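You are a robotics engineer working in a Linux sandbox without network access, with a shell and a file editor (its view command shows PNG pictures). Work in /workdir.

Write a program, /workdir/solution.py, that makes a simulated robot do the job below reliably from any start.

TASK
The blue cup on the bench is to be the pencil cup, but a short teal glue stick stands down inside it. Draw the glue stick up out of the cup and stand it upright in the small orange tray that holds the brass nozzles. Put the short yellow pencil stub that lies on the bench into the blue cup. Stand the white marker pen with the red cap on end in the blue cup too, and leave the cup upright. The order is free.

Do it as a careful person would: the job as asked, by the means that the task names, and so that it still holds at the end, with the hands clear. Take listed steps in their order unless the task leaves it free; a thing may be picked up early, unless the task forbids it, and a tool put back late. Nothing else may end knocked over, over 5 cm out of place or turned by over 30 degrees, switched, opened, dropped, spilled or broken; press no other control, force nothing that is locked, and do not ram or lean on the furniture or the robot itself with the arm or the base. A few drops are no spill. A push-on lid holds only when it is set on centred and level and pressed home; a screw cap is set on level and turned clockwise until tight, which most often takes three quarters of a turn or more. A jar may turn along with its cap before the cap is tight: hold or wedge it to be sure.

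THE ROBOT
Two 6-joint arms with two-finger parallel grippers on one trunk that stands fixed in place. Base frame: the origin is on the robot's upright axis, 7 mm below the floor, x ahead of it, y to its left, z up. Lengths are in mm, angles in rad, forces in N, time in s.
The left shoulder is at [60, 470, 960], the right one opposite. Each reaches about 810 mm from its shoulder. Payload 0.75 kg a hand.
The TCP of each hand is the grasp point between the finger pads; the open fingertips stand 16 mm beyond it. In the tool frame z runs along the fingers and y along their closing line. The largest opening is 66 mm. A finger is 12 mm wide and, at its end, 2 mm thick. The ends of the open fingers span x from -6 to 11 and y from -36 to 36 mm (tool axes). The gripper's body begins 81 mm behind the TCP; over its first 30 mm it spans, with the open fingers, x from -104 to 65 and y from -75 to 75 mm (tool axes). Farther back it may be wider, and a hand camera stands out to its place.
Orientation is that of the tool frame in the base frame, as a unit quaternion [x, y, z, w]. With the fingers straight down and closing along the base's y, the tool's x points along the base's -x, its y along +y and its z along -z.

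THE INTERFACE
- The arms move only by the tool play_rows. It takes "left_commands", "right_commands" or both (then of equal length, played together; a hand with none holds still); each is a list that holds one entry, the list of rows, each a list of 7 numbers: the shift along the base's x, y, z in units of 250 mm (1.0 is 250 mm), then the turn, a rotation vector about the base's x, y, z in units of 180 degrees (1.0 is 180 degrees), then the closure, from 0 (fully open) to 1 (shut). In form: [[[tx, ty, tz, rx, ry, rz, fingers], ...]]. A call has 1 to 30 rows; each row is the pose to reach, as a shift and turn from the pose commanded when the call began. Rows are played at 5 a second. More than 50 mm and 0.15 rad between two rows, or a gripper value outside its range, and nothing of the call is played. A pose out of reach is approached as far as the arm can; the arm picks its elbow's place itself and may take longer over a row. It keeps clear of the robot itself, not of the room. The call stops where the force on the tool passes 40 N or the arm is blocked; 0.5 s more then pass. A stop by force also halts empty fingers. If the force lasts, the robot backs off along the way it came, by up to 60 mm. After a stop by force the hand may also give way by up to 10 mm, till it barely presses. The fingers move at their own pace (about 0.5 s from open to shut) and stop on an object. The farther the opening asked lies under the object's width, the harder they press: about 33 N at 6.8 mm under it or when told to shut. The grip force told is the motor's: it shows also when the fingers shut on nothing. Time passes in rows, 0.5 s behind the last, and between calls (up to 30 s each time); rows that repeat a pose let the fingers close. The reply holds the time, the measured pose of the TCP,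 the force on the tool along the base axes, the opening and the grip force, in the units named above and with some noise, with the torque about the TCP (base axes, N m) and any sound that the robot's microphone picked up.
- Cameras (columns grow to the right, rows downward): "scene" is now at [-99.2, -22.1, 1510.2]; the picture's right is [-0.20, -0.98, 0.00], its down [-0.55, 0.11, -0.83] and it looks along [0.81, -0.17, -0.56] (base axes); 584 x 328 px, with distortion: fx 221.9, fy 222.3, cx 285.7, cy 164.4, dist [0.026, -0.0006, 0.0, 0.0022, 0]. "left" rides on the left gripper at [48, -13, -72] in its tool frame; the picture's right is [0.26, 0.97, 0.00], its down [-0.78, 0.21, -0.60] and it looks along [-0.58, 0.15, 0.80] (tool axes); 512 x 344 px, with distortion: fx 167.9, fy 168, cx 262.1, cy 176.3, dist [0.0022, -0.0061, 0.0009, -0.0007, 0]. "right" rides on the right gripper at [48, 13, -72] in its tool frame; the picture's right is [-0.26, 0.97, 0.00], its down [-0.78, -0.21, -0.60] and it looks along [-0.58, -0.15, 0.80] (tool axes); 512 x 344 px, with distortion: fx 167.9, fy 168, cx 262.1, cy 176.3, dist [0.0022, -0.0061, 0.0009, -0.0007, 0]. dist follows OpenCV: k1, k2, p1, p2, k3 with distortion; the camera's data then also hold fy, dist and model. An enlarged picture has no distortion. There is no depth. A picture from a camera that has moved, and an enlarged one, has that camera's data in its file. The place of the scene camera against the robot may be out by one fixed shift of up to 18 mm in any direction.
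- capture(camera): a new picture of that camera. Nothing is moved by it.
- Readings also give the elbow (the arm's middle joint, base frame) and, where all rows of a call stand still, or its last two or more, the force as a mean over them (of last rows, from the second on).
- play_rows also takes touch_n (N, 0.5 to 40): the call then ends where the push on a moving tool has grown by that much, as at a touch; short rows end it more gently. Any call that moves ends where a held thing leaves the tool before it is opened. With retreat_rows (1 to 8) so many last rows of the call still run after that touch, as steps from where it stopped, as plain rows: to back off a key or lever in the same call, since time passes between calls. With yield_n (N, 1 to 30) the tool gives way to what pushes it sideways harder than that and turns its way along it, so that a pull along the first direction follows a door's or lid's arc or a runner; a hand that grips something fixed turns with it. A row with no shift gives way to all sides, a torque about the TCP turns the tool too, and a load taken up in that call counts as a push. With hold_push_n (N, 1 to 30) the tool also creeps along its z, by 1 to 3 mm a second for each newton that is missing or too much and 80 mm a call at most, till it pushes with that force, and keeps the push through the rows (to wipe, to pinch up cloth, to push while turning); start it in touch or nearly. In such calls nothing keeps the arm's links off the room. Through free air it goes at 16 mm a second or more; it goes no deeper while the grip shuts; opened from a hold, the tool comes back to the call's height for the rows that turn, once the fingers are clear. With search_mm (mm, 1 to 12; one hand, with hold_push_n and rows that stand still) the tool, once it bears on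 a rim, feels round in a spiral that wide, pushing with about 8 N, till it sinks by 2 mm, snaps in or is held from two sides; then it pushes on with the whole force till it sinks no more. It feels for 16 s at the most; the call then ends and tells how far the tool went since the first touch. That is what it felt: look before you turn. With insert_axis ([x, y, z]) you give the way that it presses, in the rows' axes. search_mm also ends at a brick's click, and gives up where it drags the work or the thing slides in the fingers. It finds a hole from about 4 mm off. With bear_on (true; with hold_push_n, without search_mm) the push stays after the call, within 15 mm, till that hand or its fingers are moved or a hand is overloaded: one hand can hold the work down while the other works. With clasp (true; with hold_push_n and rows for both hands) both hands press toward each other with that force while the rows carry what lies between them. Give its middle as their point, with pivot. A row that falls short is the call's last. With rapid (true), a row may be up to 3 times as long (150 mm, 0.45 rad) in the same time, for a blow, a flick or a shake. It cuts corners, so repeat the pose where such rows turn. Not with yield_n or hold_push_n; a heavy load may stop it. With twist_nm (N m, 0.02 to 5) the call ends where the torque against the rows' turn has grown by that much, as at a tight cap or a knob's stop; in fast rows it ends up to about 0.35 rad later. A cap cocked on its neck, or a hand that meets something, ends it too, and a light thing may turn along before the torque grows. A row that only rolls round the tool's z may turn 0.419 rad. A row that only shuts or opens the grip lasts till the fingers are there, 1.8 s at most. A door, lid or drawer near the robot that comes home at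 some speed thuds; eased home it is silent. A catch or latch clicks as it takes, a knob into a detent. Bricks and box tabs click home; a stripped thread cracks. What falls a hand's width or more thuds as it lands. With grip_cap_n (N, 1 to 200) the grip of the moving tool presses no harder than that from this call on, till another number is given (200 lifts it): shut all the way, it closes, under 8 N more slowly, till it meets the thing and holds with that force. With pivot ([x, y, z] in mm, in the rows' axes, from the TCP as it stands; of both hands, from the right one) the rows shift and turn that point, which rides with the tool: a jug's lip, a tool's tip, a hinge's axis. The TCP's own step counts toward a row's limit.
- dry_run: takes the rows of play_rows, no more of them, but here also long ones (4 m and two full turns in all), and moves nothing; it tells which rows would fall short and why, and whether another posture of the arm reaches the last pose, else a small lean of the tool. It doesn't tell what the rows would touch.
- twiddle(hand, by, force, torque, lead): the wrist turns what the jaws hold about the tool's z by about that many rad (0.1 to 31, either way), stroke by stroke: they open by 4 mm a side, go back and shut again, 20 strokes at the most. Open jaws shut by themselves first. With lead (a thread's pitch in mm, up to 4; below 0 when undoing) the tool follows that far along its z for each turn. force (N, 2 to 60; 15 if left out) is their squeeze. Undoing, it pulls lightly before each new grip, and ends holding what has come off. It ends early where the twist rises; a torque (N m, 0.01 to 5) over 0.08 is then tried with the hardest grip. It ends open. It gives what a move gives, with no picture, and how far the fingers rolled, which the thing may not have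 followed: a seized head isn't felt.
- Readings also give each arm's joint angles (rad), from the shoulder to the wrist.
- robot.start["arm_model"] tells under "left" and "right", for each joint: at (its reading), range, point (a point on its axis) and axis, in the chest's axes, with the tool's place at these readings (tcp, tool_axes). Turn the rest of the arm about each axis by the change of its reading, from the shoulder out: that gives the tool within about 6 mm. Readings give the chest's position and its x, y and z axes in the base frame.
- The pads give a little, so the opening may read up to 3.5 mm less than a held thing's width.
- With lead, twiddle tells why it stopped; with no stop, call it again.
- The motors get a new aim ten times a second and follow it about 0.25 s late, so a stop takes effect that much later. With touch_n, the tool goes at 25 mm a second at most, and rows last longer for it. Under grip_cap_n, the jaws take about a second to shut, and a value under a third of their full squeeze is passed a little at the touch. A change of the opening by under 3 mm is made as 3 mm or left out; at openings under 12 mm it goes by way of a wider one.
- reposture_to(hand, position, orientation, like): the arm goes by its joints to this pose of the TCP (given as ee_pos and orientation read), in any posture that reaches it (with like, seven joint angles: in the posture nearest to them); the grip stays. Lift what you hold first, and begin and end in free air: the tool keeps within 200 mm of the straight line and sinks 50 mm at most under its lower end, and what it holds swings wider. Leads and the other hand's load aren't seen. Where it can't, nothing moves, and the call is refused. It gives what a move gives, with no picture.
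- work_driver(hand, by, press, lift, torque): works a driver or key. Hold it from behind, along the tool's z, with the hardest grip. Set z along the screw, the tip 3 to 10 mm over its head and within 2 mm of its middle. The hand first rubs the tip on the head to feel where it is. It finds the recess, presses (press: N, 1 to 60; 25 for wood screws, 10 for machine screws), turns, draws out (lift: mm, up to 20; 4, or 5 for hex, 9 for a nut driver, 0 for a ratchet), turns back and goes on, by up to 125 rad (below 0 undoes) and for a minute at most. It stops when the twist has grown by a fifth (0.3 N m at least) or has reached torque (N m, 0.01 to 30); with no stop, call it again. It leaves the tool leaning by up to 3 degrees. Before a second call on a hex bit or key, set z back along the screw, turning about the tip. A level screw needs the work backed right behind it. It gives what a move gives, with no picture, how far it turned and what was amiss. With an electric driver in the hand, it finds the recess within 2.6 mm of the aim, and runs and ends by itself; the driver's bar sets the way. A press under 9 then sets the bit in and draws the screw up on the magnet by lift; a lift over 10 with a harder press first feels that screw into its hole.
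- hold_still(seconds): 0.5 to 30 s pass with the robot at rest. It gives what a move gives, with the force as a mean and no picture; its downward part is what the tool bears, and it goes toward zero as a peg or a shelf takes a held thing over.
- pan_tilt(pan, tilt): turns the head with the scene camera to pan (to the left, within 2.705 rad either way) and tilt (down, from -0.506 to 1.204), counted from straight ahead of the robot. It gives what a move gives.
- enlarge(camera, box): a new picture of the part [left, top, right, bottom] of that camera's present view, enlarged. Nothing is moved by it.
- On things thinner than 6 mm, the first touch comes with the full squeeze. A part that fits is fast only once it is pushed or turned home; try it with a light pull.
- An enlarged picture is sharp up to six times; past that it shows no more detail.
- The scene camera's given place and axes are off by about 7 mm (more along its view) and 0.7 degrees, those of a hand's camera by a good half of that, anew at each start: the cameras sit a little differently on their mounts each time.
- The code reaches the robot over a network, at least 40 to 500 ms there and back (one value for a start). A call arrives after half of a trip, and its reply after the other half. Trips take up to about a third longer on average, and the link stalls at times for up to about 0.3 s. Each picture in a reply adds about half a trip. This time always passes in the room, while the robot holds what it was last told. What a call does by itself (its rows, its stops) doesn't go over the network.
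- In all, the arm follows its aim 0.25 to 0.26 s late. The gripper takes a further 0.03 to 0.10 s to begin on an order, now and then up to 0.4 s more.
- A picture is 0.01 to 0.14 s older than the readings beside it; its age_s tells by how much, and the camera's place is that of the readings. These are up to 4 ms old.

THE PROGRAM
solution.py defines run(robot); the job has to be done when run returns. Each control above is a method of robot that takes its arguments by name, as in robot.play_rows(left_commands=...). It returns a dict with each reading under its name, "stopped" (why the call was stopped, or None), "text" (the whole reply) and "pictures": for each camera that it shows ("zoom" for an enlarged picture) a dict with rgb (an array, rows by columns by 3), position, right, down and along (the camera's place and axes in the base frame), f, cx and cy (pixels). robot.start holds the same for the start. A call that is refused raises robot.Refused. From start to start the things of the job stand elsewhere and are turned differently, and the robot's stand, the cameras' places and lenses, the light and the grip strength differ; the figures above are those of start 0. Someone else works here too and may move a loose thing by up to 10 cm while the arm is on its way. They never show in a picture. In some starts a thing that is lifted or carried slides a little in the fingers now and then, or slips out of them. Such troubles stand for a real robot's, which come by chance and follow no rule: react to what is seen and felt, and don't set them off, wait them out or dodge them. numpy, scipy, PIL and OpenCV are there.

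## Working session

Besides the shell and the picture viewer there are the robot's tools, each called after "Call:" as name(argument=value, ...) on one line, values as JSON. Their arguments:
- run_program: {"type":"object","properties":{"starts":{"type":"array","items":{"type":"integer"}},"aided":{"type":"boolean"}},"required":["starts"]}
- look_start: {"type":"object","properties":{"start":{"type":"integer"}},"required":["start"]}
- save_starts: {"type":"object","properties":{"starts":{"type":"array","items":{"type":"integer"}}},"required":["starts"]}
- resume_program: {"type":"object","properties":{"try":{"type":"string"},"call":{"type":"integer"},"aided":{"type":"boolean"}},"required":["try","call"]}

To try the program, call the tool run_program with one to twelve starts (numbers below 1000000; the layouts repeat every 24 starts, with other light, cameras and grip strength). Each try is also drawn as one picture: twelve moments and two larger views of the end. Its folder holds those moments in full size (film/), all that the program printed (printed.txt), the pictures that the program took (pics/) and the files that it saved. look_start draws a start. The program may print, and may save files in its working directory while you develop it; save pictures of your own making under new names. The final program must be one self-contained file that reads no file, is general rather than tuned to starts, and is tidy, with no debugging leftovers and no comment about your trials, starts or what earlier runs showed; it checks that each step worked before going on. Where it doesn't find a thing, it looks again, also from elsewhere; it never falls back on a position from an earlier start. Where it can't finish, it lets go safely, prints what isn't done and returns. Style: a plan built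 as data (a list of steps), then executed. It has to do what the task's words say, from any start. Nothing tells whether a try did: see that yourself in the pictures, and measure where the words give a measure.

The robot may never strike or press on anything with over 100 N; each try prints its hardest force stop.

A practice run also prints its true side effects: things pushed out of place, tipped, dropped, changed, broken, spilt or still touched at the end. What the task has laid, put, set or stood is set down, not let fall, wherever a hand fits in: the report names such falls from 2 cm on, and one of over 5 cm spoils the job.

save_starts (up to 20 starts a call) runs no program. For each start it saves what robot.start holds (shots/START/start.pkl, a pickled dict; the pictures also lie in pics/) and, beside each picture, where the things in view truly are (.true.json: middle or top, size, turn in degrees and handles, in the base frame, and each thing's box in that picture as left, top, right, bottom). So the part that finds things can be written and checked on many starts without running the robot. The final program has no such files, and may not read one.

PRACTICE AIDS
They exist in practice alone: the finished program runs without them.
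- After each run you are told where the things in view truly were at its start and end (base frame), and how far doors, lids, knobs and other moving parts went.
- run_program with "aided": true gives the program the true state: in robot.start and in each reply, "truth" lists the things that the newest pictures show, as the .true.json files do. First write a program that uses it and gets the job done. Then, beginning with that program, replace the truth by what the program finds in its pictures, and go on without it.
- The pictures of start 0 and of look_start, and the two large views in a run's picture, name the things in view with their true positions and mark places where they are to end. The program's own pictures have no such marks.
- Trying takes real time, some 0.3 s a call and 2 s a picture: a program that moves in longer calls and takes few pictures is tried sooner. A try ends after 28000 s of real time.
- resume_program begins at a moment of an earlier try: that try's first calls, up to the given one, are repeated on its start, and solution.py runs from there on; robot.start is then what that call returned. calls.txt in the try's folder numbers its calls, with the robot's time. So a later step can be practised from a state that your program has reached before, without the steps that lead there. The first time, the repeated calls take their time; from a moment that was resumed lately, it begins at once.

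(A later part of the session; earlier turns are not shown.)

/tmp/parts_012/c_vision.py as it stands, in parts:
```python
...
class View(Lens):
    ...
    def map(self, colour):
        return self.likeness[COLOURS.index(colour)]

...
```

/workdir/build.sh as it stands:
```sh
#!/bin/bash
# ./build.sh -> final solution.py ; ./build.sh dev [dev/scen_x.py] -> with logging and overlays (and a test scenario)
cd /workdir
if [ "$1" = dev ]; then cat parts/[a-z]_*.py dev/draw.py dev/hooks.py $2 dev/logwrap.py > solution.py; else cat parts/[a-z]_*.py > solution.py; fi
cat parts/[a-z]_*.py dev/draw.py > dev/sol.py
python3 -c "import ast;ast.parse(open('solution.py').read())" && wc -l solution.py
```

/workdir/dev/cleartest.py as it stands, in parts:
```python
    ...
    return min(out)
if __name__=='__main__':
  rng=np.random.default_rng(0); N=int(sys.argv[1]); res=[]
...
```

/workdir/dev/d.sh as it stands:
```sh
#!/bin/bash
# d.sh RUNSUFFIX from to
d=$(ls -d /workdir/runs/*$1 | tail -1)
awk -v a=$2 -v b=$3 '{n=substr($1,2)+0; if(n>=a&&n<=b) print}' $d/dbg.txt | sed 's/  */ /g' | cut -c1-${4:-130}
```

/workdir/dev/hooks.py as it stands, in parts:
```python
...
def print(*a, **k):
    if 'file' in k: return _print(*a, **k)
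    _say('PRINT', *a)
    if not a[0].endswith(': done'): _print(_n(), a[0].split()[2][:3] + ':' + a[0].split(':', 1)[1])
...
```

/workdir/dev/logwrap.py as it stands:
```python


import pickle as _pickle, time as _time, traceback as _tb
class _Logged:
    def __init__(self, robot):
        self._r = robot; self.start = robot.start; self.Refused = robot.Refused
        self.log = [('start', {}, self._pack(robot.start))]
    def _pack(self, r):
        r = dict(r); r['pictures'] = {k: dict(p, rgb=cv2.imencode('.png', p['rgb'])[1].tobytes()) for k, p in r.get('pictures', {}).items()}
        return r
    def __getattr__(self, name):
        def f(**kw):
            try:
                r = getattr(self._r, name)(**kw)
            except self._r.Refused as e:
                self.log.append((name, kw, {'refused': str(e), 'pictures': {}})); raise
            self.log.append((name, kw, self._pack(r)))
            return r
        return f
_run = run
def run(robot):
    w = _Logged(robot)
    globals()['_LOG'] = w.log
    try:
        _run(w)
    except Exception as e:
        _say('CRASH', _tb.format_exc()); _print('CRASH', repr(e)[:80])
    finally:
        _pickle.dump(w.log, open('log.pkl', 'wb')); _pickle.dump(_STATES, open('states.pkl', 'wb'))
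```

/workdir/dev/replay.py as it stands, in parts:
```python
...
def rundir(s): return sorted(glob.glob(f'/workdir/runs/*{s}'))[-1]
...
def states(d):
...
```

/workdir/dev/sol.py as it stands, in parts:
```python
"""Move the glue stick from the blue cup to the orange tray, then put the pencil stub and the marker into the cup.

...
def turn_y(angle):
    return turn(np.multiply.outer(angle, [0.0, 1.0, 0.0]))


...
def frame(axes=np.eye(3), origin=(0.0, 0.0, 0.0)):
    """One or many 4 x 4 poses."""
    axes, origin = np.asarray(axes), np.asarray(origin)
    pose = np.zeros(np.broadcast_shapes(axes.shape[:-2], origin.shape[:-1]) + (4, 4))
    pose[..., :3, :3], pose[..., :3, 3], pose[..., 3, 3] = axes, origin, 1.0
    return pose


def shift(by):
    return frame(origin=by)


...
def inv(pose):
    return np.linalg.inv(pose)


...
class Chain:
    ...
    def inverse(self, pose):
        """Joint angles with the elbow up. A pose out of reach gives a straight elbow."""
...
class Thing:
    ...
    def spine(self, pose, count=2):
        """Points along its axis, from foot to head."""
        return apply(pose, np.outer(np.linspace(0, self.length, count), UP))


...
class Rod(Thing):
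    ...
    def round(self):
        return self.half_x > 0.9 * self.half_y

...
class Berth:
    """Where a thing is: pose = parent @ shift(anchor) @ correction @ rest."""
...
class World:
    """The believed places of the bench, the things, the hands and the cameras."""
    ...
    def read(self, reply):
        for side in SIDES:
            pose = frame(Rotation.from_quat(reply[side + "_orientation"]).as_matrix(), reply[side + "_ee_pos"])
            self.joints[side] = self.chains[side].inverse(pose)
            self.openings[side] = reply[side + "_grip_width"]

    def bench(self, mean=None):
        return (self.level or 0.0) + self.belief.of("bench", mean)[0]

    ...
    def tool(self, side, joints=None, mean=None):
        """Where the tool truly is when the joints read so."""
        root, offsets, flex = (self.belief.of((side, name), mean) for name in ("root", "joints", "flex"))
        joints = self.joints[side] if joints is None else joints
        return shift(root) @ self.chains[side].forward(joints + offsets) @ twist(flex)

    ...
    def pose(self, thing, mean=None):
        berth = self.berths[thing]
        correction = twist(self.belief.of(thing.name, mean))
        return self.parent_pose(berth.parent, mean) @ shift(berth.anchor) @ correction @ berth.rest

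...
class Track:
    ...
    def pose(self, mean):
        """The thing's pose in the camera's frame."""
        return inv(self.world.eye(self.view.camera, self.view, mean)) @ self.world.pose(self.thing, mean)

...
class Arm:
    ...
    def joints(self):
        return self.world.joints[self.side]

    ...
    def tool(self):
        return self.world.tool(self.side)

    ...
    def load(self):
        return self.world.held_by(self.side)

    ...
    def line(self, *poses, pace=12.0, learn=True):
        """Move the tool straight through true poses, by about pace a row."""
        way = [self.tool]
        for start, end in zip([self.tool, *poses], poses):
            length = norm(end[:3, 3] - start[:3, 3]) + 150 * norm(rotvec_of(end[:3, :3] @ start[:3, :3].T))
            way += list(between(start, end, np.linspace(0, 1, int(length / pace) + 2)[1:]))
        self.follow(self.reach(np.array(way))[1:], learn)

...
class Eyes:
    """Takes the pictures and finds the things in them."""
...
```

```bash
cd /workdir && cat dev/smoke.py dev/draw.py; cat runs/039_start1080/pics/063_zoom.json; echo; dev/d.sh 040_start1080 33 70; cat > solution.py <<'E'
def run(robot):
    r = robot.capture(camera="scene")
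    print(r["t"], r["left_ee_pos"], r["left_orientation"], r["left_force"], r["left_grip_width"])
    for t in r["truth"]:
        if t["name"] in ("glue stick", "screw tray"):
            print({k: v for k, v in t.items() if k not in ("box", "size", "handles")})
E
```

```text
"""Feeds an old log to solution.py as far as the calls agree in kind; catches plain coding errors."""
import sys,os,runpy,tempfile; sys.path.insert(0,'/workdir/dev')
from replay import *
L=load(rundir(sys.argv[1] if len(sys.argv)>1 else '014_start17'))
class Loose(Replay):
    def __getattr__(s,name):
        def f(**kw):
            if s.i+1>=len(s.L): raise Done()
            if name=='play_rows' and s.L[s.i+1][0]!=name: return [r for n,k,r in s.L[:s.i+1] if n==name][-1]
            while s.L[s.i+1][0]!=name:
                s.i+=1
                if s.i+1>=len(s.L): raise Done()
            s.i+=1; return s.L[s.i][2]
        return f
os.chdir(tempfile.mkdtemp()); R=Loose(L)
try: runpy.run_path('/workdir/solution.py')['run'](R)
except Done: pass
print('smoke reached',R.i,'of',len(L))
def overlay(w, v, K=2, text=''):
    im = cv2.resize(v.rgb, None, fx=K, fy=K, interpolation=cv2.INTER_CUBIC)
    m = cv2.resize(v.robot, None, fx=K, fy=K, interpolation=cv2.INTER_NEAREST)
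    cv2.drawContours(im, cv2.findContours(m, cv2.RETR_LIST, cv2.CHAIN_APPROX_NONE)[0], -1, (90, 90, 160), 1)
    tr = [Track(w, v, t) for t in w.berths]
    for t in tr:
        line = t.outline(w.belief.mean)
        if not len(line): continue
        noise = 0.45 + 0.35 * line.scales
        hits, found = v.edges(line, 1 + 2.2 * np.median(noise), 0); found &= v.open_at(hits)
        for p, f in zip(line.pixels, found):
            cv2.circle(im, tuple(np.round(((p + .5) * K - .5) * 16).astype(int).tolist()), 16, (0, 255, 0) if f else (255, 0, 255), -1, cv2.LINE_AA, 4)
    for i, l in enumerate(text.split('\n')):
        cv2.putText(im, l, (4, 14 + 15 * i), 0, .45, (0, 0, 0), 3); cv2.putText(im, l, (4, 14 + 15 * i), 0, .45, (255, 255, 0), 1)
    return im
{"position": [460.0, 241.5, 1019.4], "right": [-0.2765, 0.9454, -0.1727], "down": [0.1031, 0.2079, 0.9727], "along": [0.9554, 0.2512, -0.155], "f": 183.8, "cx": 208.0, "cy": 214.3, "age_s": 0.125}
[33] grip left 46.6 -> 46.9
[35] travel left [ 500. 69.7 1028.1] [0.64, 0.38, 1.37, 0.45, 0.7, -0.64]
[36] obs scene strain 0 cup 0.83/0.98 glu 0.60/0.83 mar 0.53/0.97 pen 1.00/0.97 bench 880.3
[37] obs left strain 2 cup 0.67/0.97 glu 0.58/0.94 mar 1.00/0.53 bench 870.5
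[38] travel left [ 513.2 56.8 1007.9] [0.65, 0.47, 1.3, 0.44, 0.7, -0.63]
[39] obs scene strain 0 cup 0.78/0.98 glu 0.58/0.74 mar 0.53/1.00 pen 1.00/0.93 bench 870.5
[40] obs left strain 0 cup 0.77/0.98 glu 0.57/0.91 mar 0.77/0.80 bench 871.1
[41] line left [524.1 33.8 983.7] miss [-0.8 -1. 1.5]
[42] obs scene strain 0 cup 0.68/1.00 glu 0.32/0.79 mar 0.53/1.00 pen 1.00/0.93 bench 871.1
[43] obs left strain 0 cup 0.70/0.93 glu 0.53/0.97 mar 0.58/0.00 bench 871.1
[44] line left [526.8 27.7 973.7] miss [-2. -0.8 -1.4]
[45] line left [529. 27.9 975.3] miss [ 0.1 -0.6 0.3]
[46] line left [535.6 21.4 965. ] miss [1.5 2.1 0.5]
[47] line left [534.1 19.8 963.1] miss [ 0. 0.5 -1.4]
[48] grip left 0 -> 23.2
[49] line left [ 531.9 20.1 1058.4] miss [ 0.9 -0.7 -5. ]
[50] travel left [ 463. 259.8 1050. ] [0.66, 0.03, 1.71, -0.52, 1.01, 0.94]
[51] obs scene strain 0 tra 0.82/1.00 glu 0.27/1.00 pen 1.00/0.97 bench 871.2
[52] obs left strain 1 tra 0.65/0.92 cup 0.17/1.00 glu 0.75/0.96 bench 869.7
[53] travel left [541.6 262.9 997.2] [0.23, 0.25, 1.68, 0.77, 0.76, -1.18]
[54] obs scene strain 0 tra 0.88/1.00 glu 0.45/0.96 pen 1.00/0.98 bench 869.8
[55] obs left strain 1 tra 0.27/1.00 cup 0.47/1.00 glu 0.77/0.96 pen 1.00/0.95 bench 869.0
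[56] line left [541.6 264.3 984.8] miss [-0.7 -0.2 -0.7]
[57] line left [541.2 265.7 967.9] miss [-1.2 1.1 0.4]
[58] obs scene strain 0 tra 0.72/1.00 glu 0.42/0.92 pen 1.00/0.95 bench 868.9
[59] obs left strain 0 tra 0.38/1.00 cup 0.27/1.00 glu 0.77/0.83 pen 1.00/0.97 bench 868.9
[60] line left [543.1 264. 962.1] miss [ 0.5 -0.1 0.7]
[61] line left [543.8 262.8 956.7] miss [ 1.2 -1.2 4.3]
[62] line left [544. 262.4 956.7] miss [ 0.2 -0.4 1. ]
[63] grip left 32.6 -> 32.4
[64] grip left 48.6 -> 48.3
[65] line left [534.7 275.9 973. ] miss [ 0.7 -1.2 -1.5]
[66] line left [ 522.7 294.3 1053.1] miss [ 0. 0.9 -1.1]
[67] travel left [ 279.7 446.4 1131.9] [0.1, -0.49, 1.8, 0.0, 1.75, 0.0]
[68] obs scene strain 0 tra 0.88/1.00 glu 0.82/0.88 pen 0.78/0.89 bench 868.8
[69] obs scene strain 0 tra 0.88/1.00 glu 0.82/0.90 pen 0.68/0.98 bench 868.8
[70] obs scene strain 0 cup 1.00/1.00 mar 0.70/0.93 pen 1.00/0.92 bench 868.7
```

Call:
resume_program(try="039_start1080", call=54, aided=true)

```text
start 1080: the program crashed; ended at 64 s after 1 calls; force stops 0; side effects: glue is still touched; picture: runs/041_start1080/film.png
truly, at the start (base frame, mm): glue stick middle [531.0, 18.0, 925.0], turned -133.0 degrees; screw tray top [539.0, 292.0, 870.0], turned 125.0 degrees; carpenter pencil middle [502.0, 121.0, 871.0], turned -121.0 degrees; printed cup middle [531.0, 18.0, 905.0], turned -133.0 degrees; marker pen middle [629.0, -151.0, 876.0], turned 36.0 degrees; screw tray middle [539.0, 292.0, 880.0], turned 125.0 degrees; ball bearing middle [627.0, 107.0, 871.0], turned -133.0 degrees
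truly, at the end (base frame, mm): glue stick middle [535.0, 261.0, 939.0], turned -72.0 degrees; screw tray top [539.0, 292.0, 870.0], turned 125.0 degrees; carpenter pencil middle [502.0, 121.0, 871.0], turned -121.0 degrees; printed cup middle [531.0, 18.0, 905.0], turned -133.0 degrees; marker pen middle [629.0, -151.0, 876.0], turned 36.0 degrees; brass nozzle middle [553.0, 286.0, 875.0], turned 115.0 degrees; screw tray middle [539.0, 292.0, 880.0], turned 125.0 degrees; brass nozzle middle [538.0, 306.0, 875.0], turned 115.0 degrees; sanding block middle [699.0, 245.0, 882.0], turned -133.0 degrees; press ram middle [713.0, 394.0, 1030.0], slid to -0.0 (shut 0.0, open 62.0); ball bearing middle [627.0, 107.0, 871.0], turned -133.0 degrees; printed wheel middle [681.0, 152.0, 873.0], turned -133.0 degrees; ball bearing middle [656.0, 80.0, 871.0], turned -133.0 degrees; press lever middle [769.0, 401.0, 1127.0], turned to -0.0 degrees (shut 0.0, open 110.0); cleaning cloth middle [495.0, 393.0, 733.0], its own corners [[566.0, 479.0, 654.0], [414.0, 310.0, 662.0], [429.0, 308.0, 662.0], [576.0, 481.0, 669.0]], 9% lying open; steel cup middle [839.0, 279.0, 897.0], turned -133.0 degrees
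truly, parts that move: press ram slides from 0 (shut) to 62 (open) mm: -0 at the start, -0 to -0 on the way, -0 at the end; press lever turns from 0 (shut) to 110 (open) degrees: -0 at the start, -0 to -0 on the way, -0 at the end
Traceback (most recent call last):
  File "solution.py", line 3, in run
    print(r["t"], r["left_ee_pos"], r["left_orientation"], r["left_force"], r["left_grip_width"])
          ~^^^^^
KeyError: 't'
```

Call:
resume_program(try="039_start1080", call=55, aided=true)

```text
start 1080: the program crashed; ended at 66 s after 1 calls; force stops 0; side effects: glue is still touched; picture: runs/042_start1080/film.png
truly, at the start (base frame, mm): glue stick middle [531.0, 18.0, 925.0], turned -133.0 degrees; screw tray top [539.0, 292.0, 870.0], turned 125.0 degrees; carpenter pencil middle [502.0, 121.0, 871.0], turned -121.0 degrees; printed cup middle [531.0, 18.0, 905.0], turned -133.0 degrees; marker pen middle [629.0, -151.0, 876.0], turned 36.0 degrees; screw tray middle [539.0, 292.0, 880.0], turned 125.0 degrees; ball bearing middle [627.0, 107.0, 871.0], turned -133.0 degrees
truly, at the end (base frame, mm): glue stick middle [535.0, 261.0, 939.0], turned -72.0 degrees; screw tray top [539.0, 292.0, 870.0], turned 125.0 degrees; carpenter pencil middle [502.0, 121.0, 871.0], turned -121.0 degrees; printed cup middle [531.0, 18.0, 905.0], turned -133.0 degrees; marker pen middle [629.0, -151.0, 876.0], turned 36.0 degrees; brass nozzle middle [552.0, 286.0, 875.0], turned 115.0 degrees; screw tray middle [539.0, 292.0, 880.0], turned 125.0 degrees; brass nozzle middle [538.0, 306.0, 875.0], turned 115.0 degrees; sanding block middle [699.0, 245.0, 882.0], turned -133.0 degrees; ball bearing middle [627.0, 107.0, 871.0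], turned -133.0 degrees; press ram middle [713.0, 394.0, 1030.0], slid to -0.0 (shut 0.0, open 62.0); printed wheel middle [681.0, 152.0, 873.0], turned -133.0 degrees; ball bearing middle [656.0, 80.0, 871.0], turned -133.0 degrees; press lever middle [769.0, 401.0, 1127.0], turned to -0.0 degrees (shut 0.0, open 110.0); cleaning cloth middle [495.0, 393.0, 733.0], its own corners [[566.0, 479.0, 654.0], [414.0, 310.0, 662.0], [429.0, 308.0, 662.0], [576.0, 481.0, 669.0]], 9% lying open; steel cup middle [839.0, 279.0, 897.0], turned -133.0 degrees
truly, parts that move: press ram slides from 0 (shut) to 62 (open) mm: -0 at the start, -0 to -0 on the way, -0 at the end; press lever turns from 0 (shut) to 110 (open) degrees: -0 at the start, -0 to -0 on the way, -0 at the end
Traceback (most recent call last):
  File "solution.py", line 3, in run
    print(r["t"], r["left_ee_pos"], r["left_orientation"], r["left_force"], r["left_grip_width"])
          ~^^^^^
KeyError: 't'
```

Call:
resume_program(try="039_start1080", call=57, aided=true)

```text
start 1080: the program crashed; ended at 69 s after 1 calls; force stops 0; side effects: screw tray tipped; nozzle was pushed out of place; nozzle was pushed out of place; screw tray was pushed out of place; glue is still touched; picture: runs/043_start1080/film.png
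truly, at the start (base frame, mm): glue stick middle [531.0, 18.0, 925.0], turned -133.0 degrees; screw tray top [539.0, 292.0, 870.0], turned 125.0 degrees; carpenter pencil middle [502.0, 121.0, 871.0], turned -121.0 degrees; printed cup middle [531.0, 18.0, 905.0], turned -133.0 degrees; marker pen middle [629.0, -151.0, 876.0], turned 36.0 degrees; screw tray middle [539.0, 292.0, 880.0], turned 125.0 degrees; ball bearing middle [627.0, 107.0, 871.0], turned -133.0 degrees
truly, at the end (base frame, mm): glue stick middle [521.0, 257.0, 928.0], turned -73.0 degrees; screw tray top [522.0, 281.0, 899.0], turned 123.0 degrees; carpenter pencil middle [502.0, 121.0, 871.0], turned -121.0 degrees; printed cup middle [531.0, 18.0, 905.0], turned -133.0 degrees; marker pen middle [629.0, -151.0, 876.0], turned 36.0 degrees; screw tray middle [515.0, 277.0, 906.0], turned 123.0 degrees; brass nozzle middle [501.0, 276.0, 884.0], turned 128.0 degrees; brass nozzle middle [496.0, 273.0, 878.0], turned -156.0 degrees; sanding block middle [699.0, 245.0, 882.0], turned -133.0 degrees; ball bearing middle [627.0, 107.0, 871.0], turned -133.0 degrees; printed wheel middle [681.0, 152.0, 873.0], turned -133.0 degrees; press ram middle [713.0, 394.0, 1030.0], slid to -0.0 (shut 0.0, open 62.0); ball bearing middle [656.0, 80.0, 871.0], turned -133.0 degrees; cleaning cloth middle [495.0, 393.0, 733.0], its own corners [[566.0, 479.0, 654.0], [414.0, 310.0, 662.0], [429.0, 308.0, 662.0], [576.0, 481.0, 669.0]], 9% lying open; press lever middle [769.0, 401.0, 1127.0], turned to -0.0 degrees (shut 0.0, open 110.0); steel cup middle [839.0, 279.0, 897.0], turned -133.0 degrees
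truly, parts that move: press ram slides from 0 (shut) to 62 (open) mm: -0 at the start, -0 to -0 on the way, -0 at the end; press lever turns from 0 (shut) to 110 (open) degrees: -0 at the start, -0 to -0 on the way, -0 at the end
Traceback (most recent call last):
  File "solution.py", line 3, in run
    print(r["t"], r["left_ee_pos"], r["left_orientation"], r["left_force"], r["left_grip_width"])
          ~^^^^^
KeyError: 't'
```

```bash
cd /workdir && ./build.sh
```

```text
1697 solution.py
```

```bash
cd /workdir && cat dev/replay.py | head -40; cat > dev/repics.py <<'E'
"""Replays the saved pictures of an unlogged try with an ideal arm. usage: repics.py RUN LOGGED_RUN_OF_SAME_START LASTPIC"""
import sys,os,glob,json,pickle; sys.path.insert(0,'/workdir/dev')
from replay import load,rundir
import numpy as np, cv2
d=rundir(sys.argv[1]); start=load(rundir(sys.argv[2]))[0][2]; last=int(sys.argv[3])
def pic(f):
    p=json.load(open(f[:-4]+'.json')); p['rgb']=cv2.imread(f)[...,::-1].copy(); return p
fs=sorted(glob.glob(d+'/pics/*.png'))
for f in fs[:3]: start['pictures'][f.split('_')[-1][:-4]]=pic(f)
fs=fs[3:]
os.makedirs('/tmp/rp',exist_ok=True); os.chdir('/tmp/rp'); os.system('rm -rf ov')
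G={'__name__':'sol'}; import types; m=types.ModuleType('sol'); sys.modules['sol']=m; G=m.__dict__
exec(open('/workdir/dev/sol.py').read()+open('/workdir/dev/hooks.py').read(),G)
cur=[0]; G['_n']=lambda:cur[0]
class End(BaseException): pass
class R:
    Refused=KeyError
    def nxt(s,kind):
        f=fs.pop(0); cur[0]=int(os.path.basename(f)[:3])
        if cur[0]>last: raise End()
        assert kind in f,(kind,f)
        return {'pictures':{kind:pic(f)}}
    def capture(s,camera): return s.nxt(camera)
    def enlarge(s,camera,box): return s.nxt('zoom')
r=R(); r.start=start
def follow(a,path,learn=True): a.world.joints[a.side]=path[-1]
def grip(a,o): a.world.openings[a.side]=o if o else 23.2
G['Arm'].follow=follow; G['Arm'].grip=grip; G['Arm'].touch_down=lambda a,p:a.line(p)
ow=G['Eyes'].watch
def watch(e,side,*a,**k):
    w=e.world; t0=w.tool(side)[:3,3]
    w.joints[side]=w.chains[side].inverse(G['Lens'](pic(fs[1])).told_pose@np.linalg.inv(w.mounts[side]))
    G['_say']('arrived off by',w.tool(side)[:3,3]-t0)
    def tell():
        g,t=G['GLUE'],G['TRAY']
        if g in w.berths: G['_say']('  glue mid',g.spine(w.pose(g),3)[1],'foot in tray',(np.linalg.inv(w.pose(t))@w.pose(g))[:3,3],'tilt',np.degrees(G['tilt_of'](w.pose(g))).round(1),'tip in glue',G['apply'](np.linalg.inv(w.pose(g))@w.tool(side),G['TIP'][None])[0],'tray',w.pose(t)[:3,3])
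    tell()
    try: return ow(e,side,*a,**k)
    finally: tell()
G['Eyes'].watch=watch
try: G['run'](r)
except End: pass
E
python3 dev/repics.py 039_start1080 040_start1080 71; awk '{n=substr($1,2)+0; if(n>=41) print}' /tmp/rp/dbg.txt | sed 's/  */ /g' | cut -c1-190; python3 - <<'E'
import cv2,glob,numpy as np
fs=[f for f in sorted(glob.glob('/tmp/rp/ov/*.jpg')) if int(f.split('/')[-1][:3]) in (58,59,62,63)]
t=[cv2.resize(cv2.imread(f),(800,500),interpolation=cv2.INTER_AREA) for f in fs]
cv2.imwrite('/tmp/a.png',np.vstack([np.hstack(t[:2]),np.hstack(t[2:])]))
E
```

```text
"""states(run) -> {call: state}; world_at(state) -> World of the current dev/sol.py"""
import sys, os, glob, pickle, copy, types, io, contextlib
sys.path.insert(0,'/workdir/dev')
from util import *
def rundir(s): return sorted(glob.glob(f'/workdir/runs/*{s}'))[-1]
class Done(BaseException): pass
class Replay:
    class Refused(Exception): pass
    def __init__(s,L): s.L=L; s.i=0; s.start=L[0][2]
    def __getattr__(s,name):
        def f(**kw):
            s.i+=1
            if s.i>=len(s.L) or s.L[s.i][0]!=name: raise Done()
            if 'refused' in s.L[s.i][2]: raise s.Refused(s.L[s.i][2]['refused'])
            return s.L[s.i][2]
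        return f
def pack(w):
    return copy.deepcopy(dict(joints=w.joints,openings=w.openings,joints_at_look=w.joints_at_look,level=w.level,belief=vars(w.belief),berths={t.name:dict(vars(b),parent=getattr(b.parent,'name',b.parent)) for t,b in w.berths.items()},press=w.press))
def states(d):
    if os.path.exists(d+'/states.pkl'): return pickle.load(open(d+'/states.pkl','rb'))
    src=open(d+'/solution.py').read(); src=src[:src.index('def overlay(')]
    m=types.ModuleType('old'); sys.modules['old']=m; exec(src,m.__dict__)
    R=Replay(load(d)); S={}; old=m.World.view
    def view(w,*a): S[R.i]=pack(w); return old(w,*a)
    m.World.view=view
    try:
        with contextlib.redirect_stdout(io.StringIO()): m.run(R)
    except Done: pass
    pickle.dump(S,open(d+'/states.pkl','wb')); return S
def world_at(L,S,n):
    import sol
    w=sol.World(L[0][2]); s=copy.deepcopy(S[n])
    for k in ('joints','openings','joints_at_look','level','press'): setattr(w,k,s[k])
    vars(w.belief).update(s['belief'])
    T={t.name:t for t in (sol.CUP,sol.TRAY,sol.GLUE,sol.PENCIL,sol.MARKER)}
    w.berths={T[k]:sol.Berth(**dict(b,parent=T.get(b['parent'],b['parent']))) for k,b in s['berths'].items()}
    return w,w.view(L[n][1]['camera'],list(L[n][2]['pictures'].values())[0])
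71 glu: the tray is not where it was
[41] obs scene strain 0 cup 0.82/1.00 glu 0.60/0.81 mar 0.53/1.00 pen 1.00/0.97 bench 879.8
[42] obs left strain 2 cup 0.65/0.97 glu 0.58/0.94 mar 1.00/0.58 bench 870.4
[42] glue mid [535. 18. 928.] foot in tray [-221.4 160.9 8.9] tilt 0.3 tip in glue [-27.5 42.6 142.4] tray [539.3 291.5 870.4]
[42] travel left [ 512.8 56.5 1006. ] [0.65, 0.47, 1.3, 0.45, 0.7, -0.65]
[42] arrived off by [-1.9 -0.2 0.8]
[42] glue mid [535. 18. 928.] foot in tray [-221.4 160.9 8.9] tilt 0.3 tip in glue [-19.7 30.4 113.8] tray [539.3 291.5 870.4]
[44] obs scene strain 0 cup 0.80/1.00 glu 0.57/0.79 mar 0.53/1.00 pen 1.00/0.93 bench 870.4
[45] obs left strain 0 cup 0.80/0.98 glu 0.57/0.91 mar 0.75/0.82 bench 871.0
[45] glue mid [535. 18.2 928.6] foot in tray [-221.5 160.8 8.9] tilt 0.4 tip in glue [-19.5 30. 113.7] tray [539.2 291.7 871. ]
[45] line left [525.2 35.2 982. ] miss [-0. 0. 0.]
[45] arrived off by [-0.3 0.3 1.1]
[45] glue mid [535. 18.2 928.6] foot in tray [-221.5 160.8 8.9] tilt 0.4 tip in glue [-5.7 9.5 89.3] tray [539.2 291.7 871. ]
[48] obs scene strain 0 cup 0.70/1.00 glu 0.33/0.80 mar 0.53/1.00 pen 1.00/0.93 bench 871.0
[49] obs left strain 0 cup 0.68/0.93 glu 0.53/0.94 mar 0.58/0.00 bench 870.9
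[49] glue mid [535.3 18. 928.4] foot in tray [-221.6 160.9 8.8] tilt 0.3 tip in glue [-5.7 10. 89.1] tray [539.5 291.6 870.9]
[49] line left [529. 28.7 974.8] miss [0. 0. 0.]
[49] line left [534.4 19.5 964.2] miss [0. 0. 0.]
[49] line left [ 532.3 21.6 1064.1] miss [-0. 0. 0.]
[49] travel left [ 464. 260.4 1053.4] [0.66, 0.03, 1.7, -0.52, 1.02, 0.94]
[49] arrived off by [ 0.3 -0.5 -1.9]
[49] glue mid [ 460.3 260.2 1015.9] foot in tray [24.5 88.8 96.9] tilt 8.9 tip in glue [ 7. -0. 70.5] tray [539.5 291.6 870.9]
[58] obs scene strain 0 tra 0.83/1.00 glu 0.27/1.00 pen 1.00/0.97 bench 871.1
[59] obs left strain 1 tra 0.65/0.95 cup 0.17/1.00 glu 0.77/0.76 bench 869.6
[59] glue mid [ 459.1 261.7 1012.3] foot in tray [26.1 92.3 94.7] tilt 9.4 tip in glue [ 7.2 -0.3 72.2] tray [541.7 293.7 869.6]
[59] travel left [541.7 263.6 995.9] [0.23, 0.25, 1.67, 0.75, 0.77, -1.17]
[59] arrived off by [ 3. -0.8 10.3]
[59] glue mid [546.5 263. 968.6] foot in tray [-28.4 13.5 50.3] tilt 0.7 tip in glue [ 7.2 -0.3 72.2] tray [541.7 293.7 869.6]
[62] obs scene strain 1 tra 0.82/1.00 glu 0.10/1.00 pen 1.00/0.93 bench 869.5
[63] obs left strain 6 tra 0.35/1.00 glu 0.77/0.85 bench 869.4
[63] glue mid [541.3 263.2 962. ] foot in tray [-21.6 24.1 44.3] tilt 7.2 tip in glue [ 8.1 -0.3 79.5] tray [542.5 294.2 869.4]
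[63] line left [542. 264.8 994.7] miss [-0. 0. 0.]
[63] line left [542. 264.8 976.7] miss [0. 0. 0.]
[63] arrived off by [ 1. -1.5 5.2]
[63] glue mid [545.3 263.7 938.3] foot in tray [-26.6 15.1 20.2] tilt 0.1 tip in glue [ 8.1 -0.3 79.5] tray [542.5 294.2 869.4]
[70] obs scene strain 0 pen 1.00/0.92 tra 0.63/0.00 glu 0.08/0.00 bench 869.4
[71] obs left strain 19 glu 0.68/0.63 tra 0.33/0.00 bench 869.4
[71] glue mid [539.3 263.3 922.3] foot in tray [-22.2 20. 4.2] tilt 1.3 tip in glue [14.1 0.5 95.6] tray [542.5 294. 869.4]
[71] PRINT stand the glue stick in the tray: the tray is not where it was
[71] line left [ 543. 263.1 1066.8] miss [0. 0. 0.]
[71] travel left [ 277.9 448. 1133.5] [0.1, -0.49, 1.8, 0.0, 1.75, 0.0]
```

View /tmp/a.png

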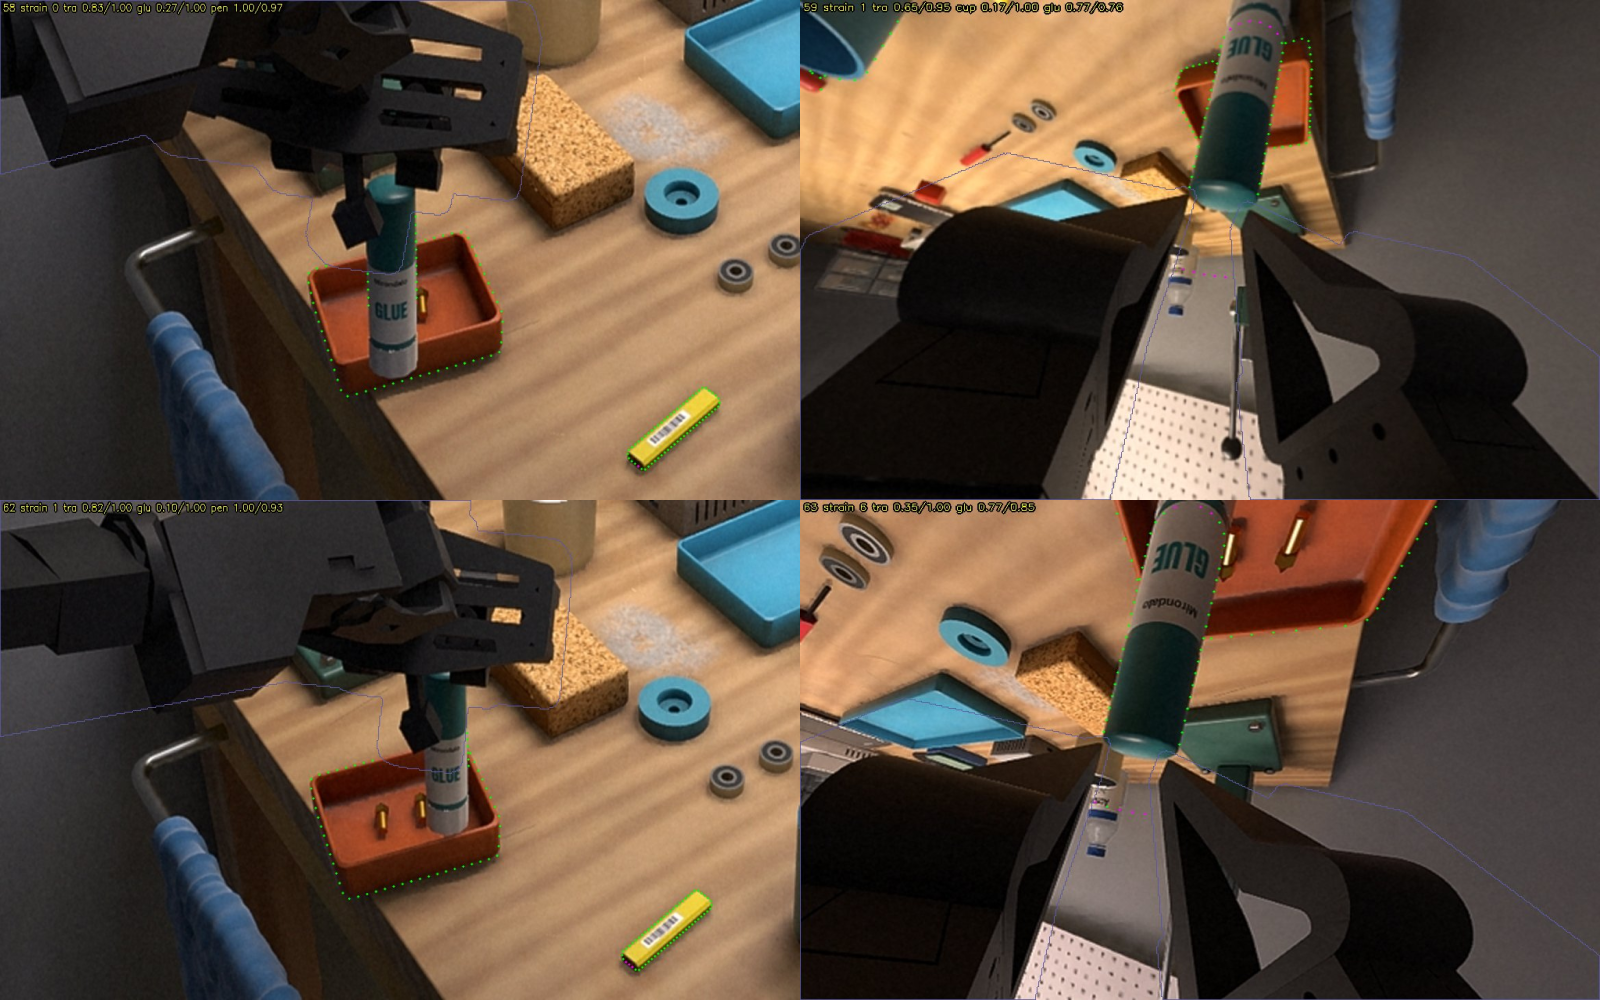

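```bash
cd /workdir && cat parts/c*; cat dev/heldtest.py; cat dev/gluecases.py | head -40; ls -d runs/*/states.pkl | wc -l
```

```text
# ---------------------------------------------------------------------------------------------------- pictures

def sample(image, pixels):
    """An image's values at an n x m grid of pixel places."""
    pixels = pixels.astype(np.float32)
    return cv2.remap(image, pixels[..., 0], pixels[..., 1], cv2.INTER_LINEAR, borderMode=cv2.BORDER_REPLICATE)


def ramp(value, zero, one):
    return np.clip((value - zero) / (one - zero), 0, 1)


@dataclass
class Outline:
    """Points along the silhouette of a body."""
    points: np.ndarray     # in the body's frame
    pixels: np.ndarray
    normals: np.ndarray    # outward, in the picture
    scales: np.ndarray     # pixels a millimetre
    colours: np.ndarray    # the name of the colour that lies inside

    def __len__(self):
        return len(self.points)

    def only(self, keep):
        return Outline(self.points[keep], self.pixels[keep], self.normals[keep], self.scales[keep], self.colours[keep])


class Lens:
    """The pinhole model of a picture."""

    def __init__(self, picture):
        self.focal = np.array([picture["f"], picture.get("fy", picture["f"])])
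        self.centre = np.array([picture["cx"], picture["cy"]]) - 0.5
        self.size = np.array(picture["rgb"].shape[1::-1])
        axes = np.array([picture["right"], picture["down"], picture["along"]]).T
        self.told_pose = frame(Rotation.from_matrix(axes).as_matrix(), picture["position"])

    def project(self, points):
        return points[..., :2] / np.maximum(points[..., 2:], 1.0) * self.focal + self.centre

    def ray(self, pixel):
        return np.append((pixel - self.centre) / self.focal, 1.0)

    def contains(self, pixels):
        return ((pixels > 4) & (pixels < self.size - 5)).all(axis=-1)

    def cover(self, bodies, margin):
        """A mask of the convex bodies, given by their points in the camera's frame."""
        mask = np.zeros(self.size[::-1], np.uint8)
        for points in bodies:
            points = points[points[:, 2] > 12]
            if len(points) > 2:
                corners = cv2.convexHull(np.clip(self.project(points), -2e4, 2e4).astype(np.int32))
                cv2.fillConvexPoly(mask, corners, 1)
                cv2.polylines(mask, [corners], True, 1, int(2 * margin) + 1)
        return mask

    def outline(self, pose, thing, count=60):
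        """The silhouette of a convex thing whose pose in the camera's frame is given."""
        pixels = self.project(apply(pose, thing.hull))
        first = cv2.convexHull(pixels.astype(np.float32), returnPoints=False)[:, 0]
        second = np.roll(first, -1)
        sides = pixels[second] - pixels[first]
        ends = np.cumsum(norm(sides))
        marks = (np.arange(count) + 0.5) * ends[-1] / count
        side = np.searchsorted(ends, marks)
        back = ((ends[side] - marks) / norm(sides[side]))[:, None]
        points = thing.hull[first[side]] * back + thing.hull[second[side]] * (1 - back)
        seen = apply(pose, points)
        line = Outline(points, self.project(seen), unit(sides[side, ::-1] * [1, -1]),
                       self.focal[0] / np.maximum(seen[:, 2], 1.0), thing.colours(points[:, 2]))
        return line.only(self.contains(line.pixels) & (seen[:, 2] > 25))


class View(Lens):
    """A picture without distortion. Its colours are judged against the bench's wood, which takes the light out."""

    def __init__(self, camera, picture):
        super().__init__(picture)
        self.camera = camera
        self.rgb = np.ascontiguousarray(picture["rgb"], np.uint8)
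        if picture.get("dist") is not None:
            matrix = np.array([[self.focal[0], 0, self.centre[0]], [0, self.focal[1], self.centre[1]], [0, 0, 1]])
            self.rgb = cv2.undistort(self.rgb, matrix, np.array(picture["dist"], float))
        self.robot = self.vessel_edges = self.contrast = self.maps = None

    def develop(self, robot, things, bench):
        """Work out the colour maps, given masks of the robot, the known things and the bench round them."""
        image = cv2.GaussianBlur(self.rgb.astype(np.float32), (0, 0), 0.9)
        hue, saturation, value = cv2.split(cv2.cvtColor(image, cv2.COLOR_RGB2HSV))
        wooden = (hue > 15) & (hue < 65) & (saturation > 0.2) & (saturation < 0.7) & (value > 45) & (value < 250)
        wooden &= (robot | things) == 0
        wooden = next(mask for mask in (wooden & (bench > 0), wooden, value >= np.median(value)) if mask.sum() > 800)
        wood = np.median(image[wooden & (value >= np.median(value[wooden]))], axis=0)
        relative = np.log((image + 5) / (wood + 5))
        light = relative[..., 1]
        warm, cool = relative[..., 0] - light, relative[..., 2] - light
        maps = dict(blue=(0.55 * ramp(warm, -0.05, -0.18) + 0.45 * ramp(warm, -0.25, -0.5)) * ramp(cool, -0.15, 0.0),
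                    orange=ramp(warm, 0.12, 0.34) * ramp(cool, 0.4, 0.2),
                    yellow=(ramp(cool + 3 * warm, -0.12, -0.45) * ramp(cool - warm, 0.2, 0.05)
                            * (0.45 * ramp(light, -2.2, -1.6) + 0.55 * ramp(light, -1.1, -0.6))),
                    red=ramp(warm + 0.7 * np.clip(cool, 0, 0.3), 0.2, 0.5) * ramp(cool + 0.8 * warm, -0.05, 0.2),
                    white=(ramp(cool - np.minimum(warm, 0), 0.06, 0.2) * ramp(np.abs(warm + 0.1), 0.5, 0.3)
                           * ramp(light, -1.9, -1.3)),
                    green=ramp(warm + np.abs(cool), -0.05, -0.2) * ramp(cool, 0.45, 0.3) * ramp(light, 0.2, -0.05),
                    wood=(np.abs(warm) < 0.08) & (np.abs(cool) < 0.13) & (light > -0.8),
                    brass=-(warm + cool))
        maps["teal"] = maps["blue"] * ramp(cool + 0.3 * warm, 0.6, 0.15)
        self.robot = robot
        self.maps = {name: likeness.astype(np.float32) for name, likeness in maps.items()}
        tint = (image - 0.8 * (image @ unit(wood))[..., None] * unit(wood)) * (200 / norm(wood))
        self.contrast = np.dstack([tint, 14 * relative[..., 0], 20 * cool])

    def open_at(self, pixels):
        return self.contains(pixels) & (sample(self.robot, pixels[:, None])[:, 0] == 0)

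    def like(self, line, pixels):
        """How well an n x m grid of pixels has the colours of an outline's n points."""
        values = np.zeros(pixels.shape[:2], np.float32)
        for colour in np.unique(line.colours):
            rows = line.colours == colour
            values[rows] = sample(self.maps[colour], pixels[rows])
        return values

    def best_slide(self, thing, line, reach):
        """The slide within reach that best puts an outline round its colours, and its score up to 1."""
        depth = np.maximum(np.clip(0.45 * thing.half_x, 2, 4) * line.scales, 1.2)[:, None]
        steps = int(min(reach / np.median(depth) * 2, 14))
        slides = np.array(list(product(range(-steps, steps + 1), repeat=2))) * reach / max(steps, 1)
        sides = [(line.pixels + way * depth * line.normals)[:, None] + slides for way in (-1, 1)]
        inner, outer = (self.like(line, side) for side in sides)
        step = norm(sample(self.contrast, sides[0]) - sample(self.contrast, sides[1]))
        scores = inner - outer + 0.6 * np.minimum(inner, outer) * ramp(step, 4, 16)
        if isinstance(thing, Rod):
            scores *= 1 - 0.5 * sample(self.vessel_edges, line.pixels[:, None] + slides)
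        scores = scores.mean(axis=0)
        best = np.argmax(scores - 0.08 * (norm(slides) / max(reach, 1)) ** 2)
        return slides[best], scores[best]

    def edges(self, line, reach, leniency):
        """Where an outline's colours end along its normals: the pixels, and which of them were found.

        With leniency a strong edge counts whatever its colours; a glossy side mirrors the bench.
        """
        offsets = np.arange(-np.ceil(reach) - 3, np.ceil(reach) + 3.25, 0.5)
        grid = line.pixels[:, None] + offsets[:, None] * line.normals[:, None]
        contrast, like = sample(self.contrast, grid), self.like(line, grid)
        offsets = offsets[6:-6]
        step = norm(contrast[:, 8:-4] - contrast[:, 4:-8]) + 12 * (like[:, 4:-8] - like[:, 8:-4])
        inner = np.maximum(like[:, :-12], like[:, 3:-9])
        ending = np.maximum(ramp(inner - like[:, 12:], 0.08, 0.45), np.maximum(0.3 * inner, leniency))
        score = (step * ending * np.exp(-0.5 * (offsets / reach) ** 2))[:, 1:-1]
        score *= (step[:, 1:-1] >= step[:, :-2]) & (step[:, 1:-1] > step[:, 2:])
        rows, peak = np.arange(len(line)), score.argmax(axis=1) + 1
        before, top, after = (step[rows, peak + k] for k in (-1, 0, 1))
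        offset = offsets[peak] + np.clip(0.25 * (before - after) / np.minimum(before - 2 * top + after, -1e-6), -1, 1)
        return line.pixels + offset[:, None] * line.normals, score.max(axis=1) > 2.0
"""Fits of held rods: /tmp/before_gloss.py against the present build."""
import sys,re,types; sys.path.insert(0,'/workdir/dev')
from replay import *
import sol as new
old=types.ModuleType('v1'); sys.modules['v1']=old; exec(open('/tmp/before_gloss.py').read(),old.__dict__)
rows=[]
for d in sorted(sum((glob.glob('/workdir/runs/'+a) for a in sys.argv[1:]),[])):
    L=load(d); S=states(d)
    for n in S:
        held=[(k,b['parent']) for k,b in S[n]['berths'].items() if b['parent'] in('left','right')]
        if not held: continue
        r=[]
        for m in (old,new):
            sys.modules['sol']=m; w,v=world_at(L,S,n); t=w.held_by(held[0][1]); f=w.observe(v)
            r.append((f.matched.get(t,-1),t.spine(np.linalg.inv(w.tool(held[0][1]))@w.pose(t)),f.confirms(t)))
        rows.append((d[-3:],n,v.camera[0],t.name[:3],round(r[0][0],2),round(r[1][0],2),round(np.linalg.norm(r[0][1]-r[1][1],axis=1).max(),1),r[0][2],r[1][2]))
print(len(rows),'confirmed',sum(r[7] for r in rows),sum(r[8] for r in rows),'shift pct',np.percentile([r[6] for r in rows],[50,90,99,100]))
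print(*[' '.join(map(str,r[:7])) for r in rows if r[7]!=r[8] or r[6]>2.5 or r[0]=='309' and r[2]=='r' and r[3]=='mar'],sep=' | ')
"""cache: for each run, (world, scene view, hand view) at the first arrival over the glue stick"""
import sys; sys.path.insert(0,'/workdir/dev')
from replay import *
import re
def cases(pats=('014_*','016_*')):
    for d in sorted(sum((glob.glob('/workdir/runs/'+p) for p in pats),[])):
        f=d+'/gluecase.pkl'
        if not os.path.exists(f):
            L=load(d); S=states(d); n=int(re.search(r'\[(\d+)\] obs (left|right)',open(d+'/dbg.txt').read()).group(1))
            m=int(re.search(r'\[(\d+)\] adopt glue stick True',open(d+'/dbg.txt').read()).group(1))
            ks=(m,max(k for k in S if k<n),n); pickle.dump(({k:L[k] for k in (0,*ks)},{k:S[k] for k in ks},ks),open(f,'wb'))
        yield d.split('/')[-1],*pickle.load(open(f,'rb'))
130
```

```bash
cd /workdir && cat > dev/slidecases.py <<'E'
"""cache of looks at a held rod: (run, n, side, rod, start, scene reply, hand reply, state)"""
import sys,re; sys.path.insert(0,'/workdir/dev')
from replay import *
os.makedirs('/tmp/held',exist_ok=True); c=0
for d in sorted(glob.glob('/workdir/runs/0[2-4]*')):
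    if not os.path.exists(d+'/states.pkl'): continue
    L=pickle.load(open(d+'/log.pkl','rb')); S=pickle.load(open(d+'/states.pkl','rb')); out=[]
    for n in S:
        held=[(k,b['parent']) for k,b in S[n]['berths'].items() if b['parent'] in('left','right')]
        if held and L[n][1].get('camera')=='scene' and n+1 in S and L[n+1][1].get('camera')==held[0][1]:
            out.append((n,held[0][1],held[0][0],L[n],L[n+1],S[n]))
    pickle.dump((L[0],out),open('/tmp/held/'+d.split('/')[-1]+'.pkl','wb')); c+=len(out)
print(c)
E
python3 dev/slidecases.py; ls /tmp/held | cut -c1-3 | sort | uniq -c | tr '\n' ' '; grep -n "def load" -A8 dev/util.py; python3 - <<'E'
import pickle
s,o=pickle.load(open('/tmp/held/040_start1080.pkl','rb'))
print([t for t in o[0][3][2]['truth'] if t['name']=='glue stick'])
E
```

```text
679
      6 020       4 021       4 022      12 023      12 024       6 025      12 026       4 027       4 034       8 036       8 037       1 040 2:def load(d):
3-    L=pickle.load(open(f'{d}/log.pkl','rb'))
4-    for n,kw,r in L:
5-        for p in r['pictures'].values(): p['rgb']=cv2.imdecode(np.frombuffer(p['rgb'],np.uint8),1)
6-    return L
7-def sheet(ims,cols,out='/tmp/a.png',scale=1):
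8-    ims=[cv2.resize(i,None,fx=scale,fy=scale,interpolation=cv2.INTER_AREA if scale<1 else cv2.INTER_CUBIC) if scale!=1 else i for i in ims]
9-    ims=[np.dstack([i]*3) if i.ndim==2 else i for i in ims]
10-    h=max(i.shape[0] for i in ims);w=max(i.shape[1] for i in ims)
[{'name': 'glue stick', 'centre': [455.0, 260.0, 1010.0], 'size': [25.0, 24.0, 97.0], 'yaw': -71.0, 'tilt': 9, 'foot_top_z': [960.0, 1061.0]}]
```

```bash
cd /workdir && cat > dev/slidetest.py <<'E'
"""usage: slidetest.py SOLFILE rodprefix slide,slide,... [stride] : believed place of a held rod along its axis after a look, against the truth"""
import sys,re,time; sys.path.insert(0,'/workdir/dev')
from replay import *
m=types.ModuleType('sol'); sys.modules['sol']=m; exec(open(sys.argv[1]).read(),m.__dict__)
inv=np.linalg.inv
def dec(e):
    r=copy.deepcopy(e[2])
    for p in r['pictures'].values(): p['rgb']=cv2.imdecode(np.frombuffer(p['rgb'],np.uint8),1)
    return r
T={t.name:t for t in (m.CUP,m.TRAY,m.GLUE,m.PENCIL,m.MARKER)}
TN={'glue stick':'glue stick','pencil stub':'carpenter pencil','marker pen':'marker pen'}
def cases(prefix,stride=1):
    for f in sorted(glob.glob('/tmp/held/*.pkl'))[::stride]:
        s,o=pickle.load(open(f,'rb')); s=dec(s)
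        for c in o:
            if c[2].startswith(prefix): yield f[10:-4].replace('_start','/'),s,c
def look(s,c,slide,turn=0):
    n,side,name,a,b,S=c; a,b=dec(a),dec(b); w=m.World(s); S=copy.deepcopy(S); rod=T[name]
    for k in ('joints','openings','joints_at_look','level','press'): setattr(w,k,S[k])
    vars(w.belief).update(S['belief']); w.berths={T[k]:m.Berth(**dict(x,parent=T.get(x['parent'],x['parent']))) for k,x in S['berths'].items()}
    down=np.sign(w.pose(rod)[2,2]); w.berths[rod].rest=m.frame(m.turn_y(turn))@w.berths[rod].rest@m.shift(slide*down*m.UP)
    q=[a,b]
    class R:
        start=s
        def capture(self,**k): r=q.pop(0); return {'pictures':{k['camera']:list(r['pictures'].values())[0]}}
        def enlarge(self,**k): r=q.pop(0); return {'pictures':{'zoom':list(r['pictures'].values())[0]}}
    e=m.Eyes(R(),w); ves=m.TRAY if rod is m.GLUE else m.CUP; views=None
    if ves not in w.berths or rod is m.PENCIL and min(rod.spine(w.pose(rod))[:,2])-slide<w.bench()+50: return None
    try: views=e.watch(side,ves,rod,arrived=c[4][0]=='capture'); ok=True
    except m.Trouble: ok=False
    tr={t['name']:t for r in (a,b) for t in r['truth'] if 'centre' in t}
    lev={t['name']:t for t in s['truth']}.get('printed cup') or tr.get('printed cup')
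    if TN[name] not in tr or not lev: return None
    err=rod.spine(w.pose(rod),3)[1][2]-w.bench()-(tr[TN[name]]['centre'][2]-lev['foot_top_z'][0])
    return (err if ok else np.nan),w,views
if __name__=='__main__':
  for sl in sys.argv[3].split(','):
    rows=[]; t0=time.process_time()
    for tag,s,c in cases(sys.argv[2],int(sys.argv[4]) if len(sys.argv)>4 else 1):
        r=look(s,c,*map(float,sl.split(':')))
        if r: rows.append((f'{tag}:{c[0]}',r[0]))
    e=np.array([r[1] for r in rows])
    print('slide',sl,'n',len(e),'trouble',np.isnan(e).sum(),'pct',np.nanpercentile(e,[0,5,50,95,100]).round(1),'bad',(np.abs(e-3)>7).sum(),f'{(time.process_time()-t0)/len(e):.2f}s',[f'{a} {b:.0f}' for a,b in rows if not abs(b-3)<=7][:8],flush=True)
E
cp dev/sol.py /tmp/sol_v4.py; (python3 dev/slidetest.py /tmp/sol_v4.py glue 0; python3 dev/slidetest.py /tmp/sol_v4.py glue 10,20 3) > /tmp/o1 2>&1 & (python3 dev/slidetest.py /tmp/sol_v4.py mar 0;  python3 dev/slidetest.py /tmp/sol_v4.py mar 10,20 3; python3 dev/slidetest.py /tmp/sol_v4.py pen 0,8 2) > /tmp/o2 2>&1; wait; cat /tmp/o1 /tmp/o2
```

```text
slide 0 n 213 trouble 0 pct [-4.1 -1.6  0.5  2.5  9.5] bad 2 0.53s ['023/105:57 -4', '023/108:56 -4']
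slide 10 n 69 trouble 1 pct [-1.5 -0.6  1.3 10.2 14.1] bad 4 0.51s ['022/86:53 13', '024/121:53 nan', '036/298:49 11', '036/298:52 14', '037/294:52 14']
slide 20 n 69 trouble 2 pct [-1.1  1.  16.8 22.  27.2] bad 49 0.63s ['020/67:88 17', '020/67:91 20', '020/67:95 19', '021/74:52 11', '021/77:50 13', '021/77:53 18', '021/77:57 18', '022/86:53 17']
slide 0 n 265 trouble 1 pct [-4.8 -2.4 -0.3  1.6 11. ] bad 3 0.36s ['021/76:192 11', '021/76:195 11', '034/212:129 -5', '037/309:165 nan']
slide 10 n 81 trouble 0 pct [-3.5 -1.3  1.2  9.7 10.7] bad 3 0.39s ['024/115:136 11', '024/115:140 11', '037/294:181 11']
slide 20 n 81 trouble 2 pct [-4.2 -1.   2.2 18.9 19.8] bad 13 1.30s ['021/77:343 -4', '023/112:146 17', '023/112:150 nan', '024/115:133 18', '024/118:140 19', '024/124:160 20', '026/143:138 18', '026/143:145 19']
slide 0 n 68 trouble 0 pct [-2.4 -1.7 -0.7  0.6  2.6] bad 0 0.28s []
slide 8 n 68 trouble 0 pct [-1.7 -1.2 -0.2  7.3  9.8] bad 0 0.28s []
```

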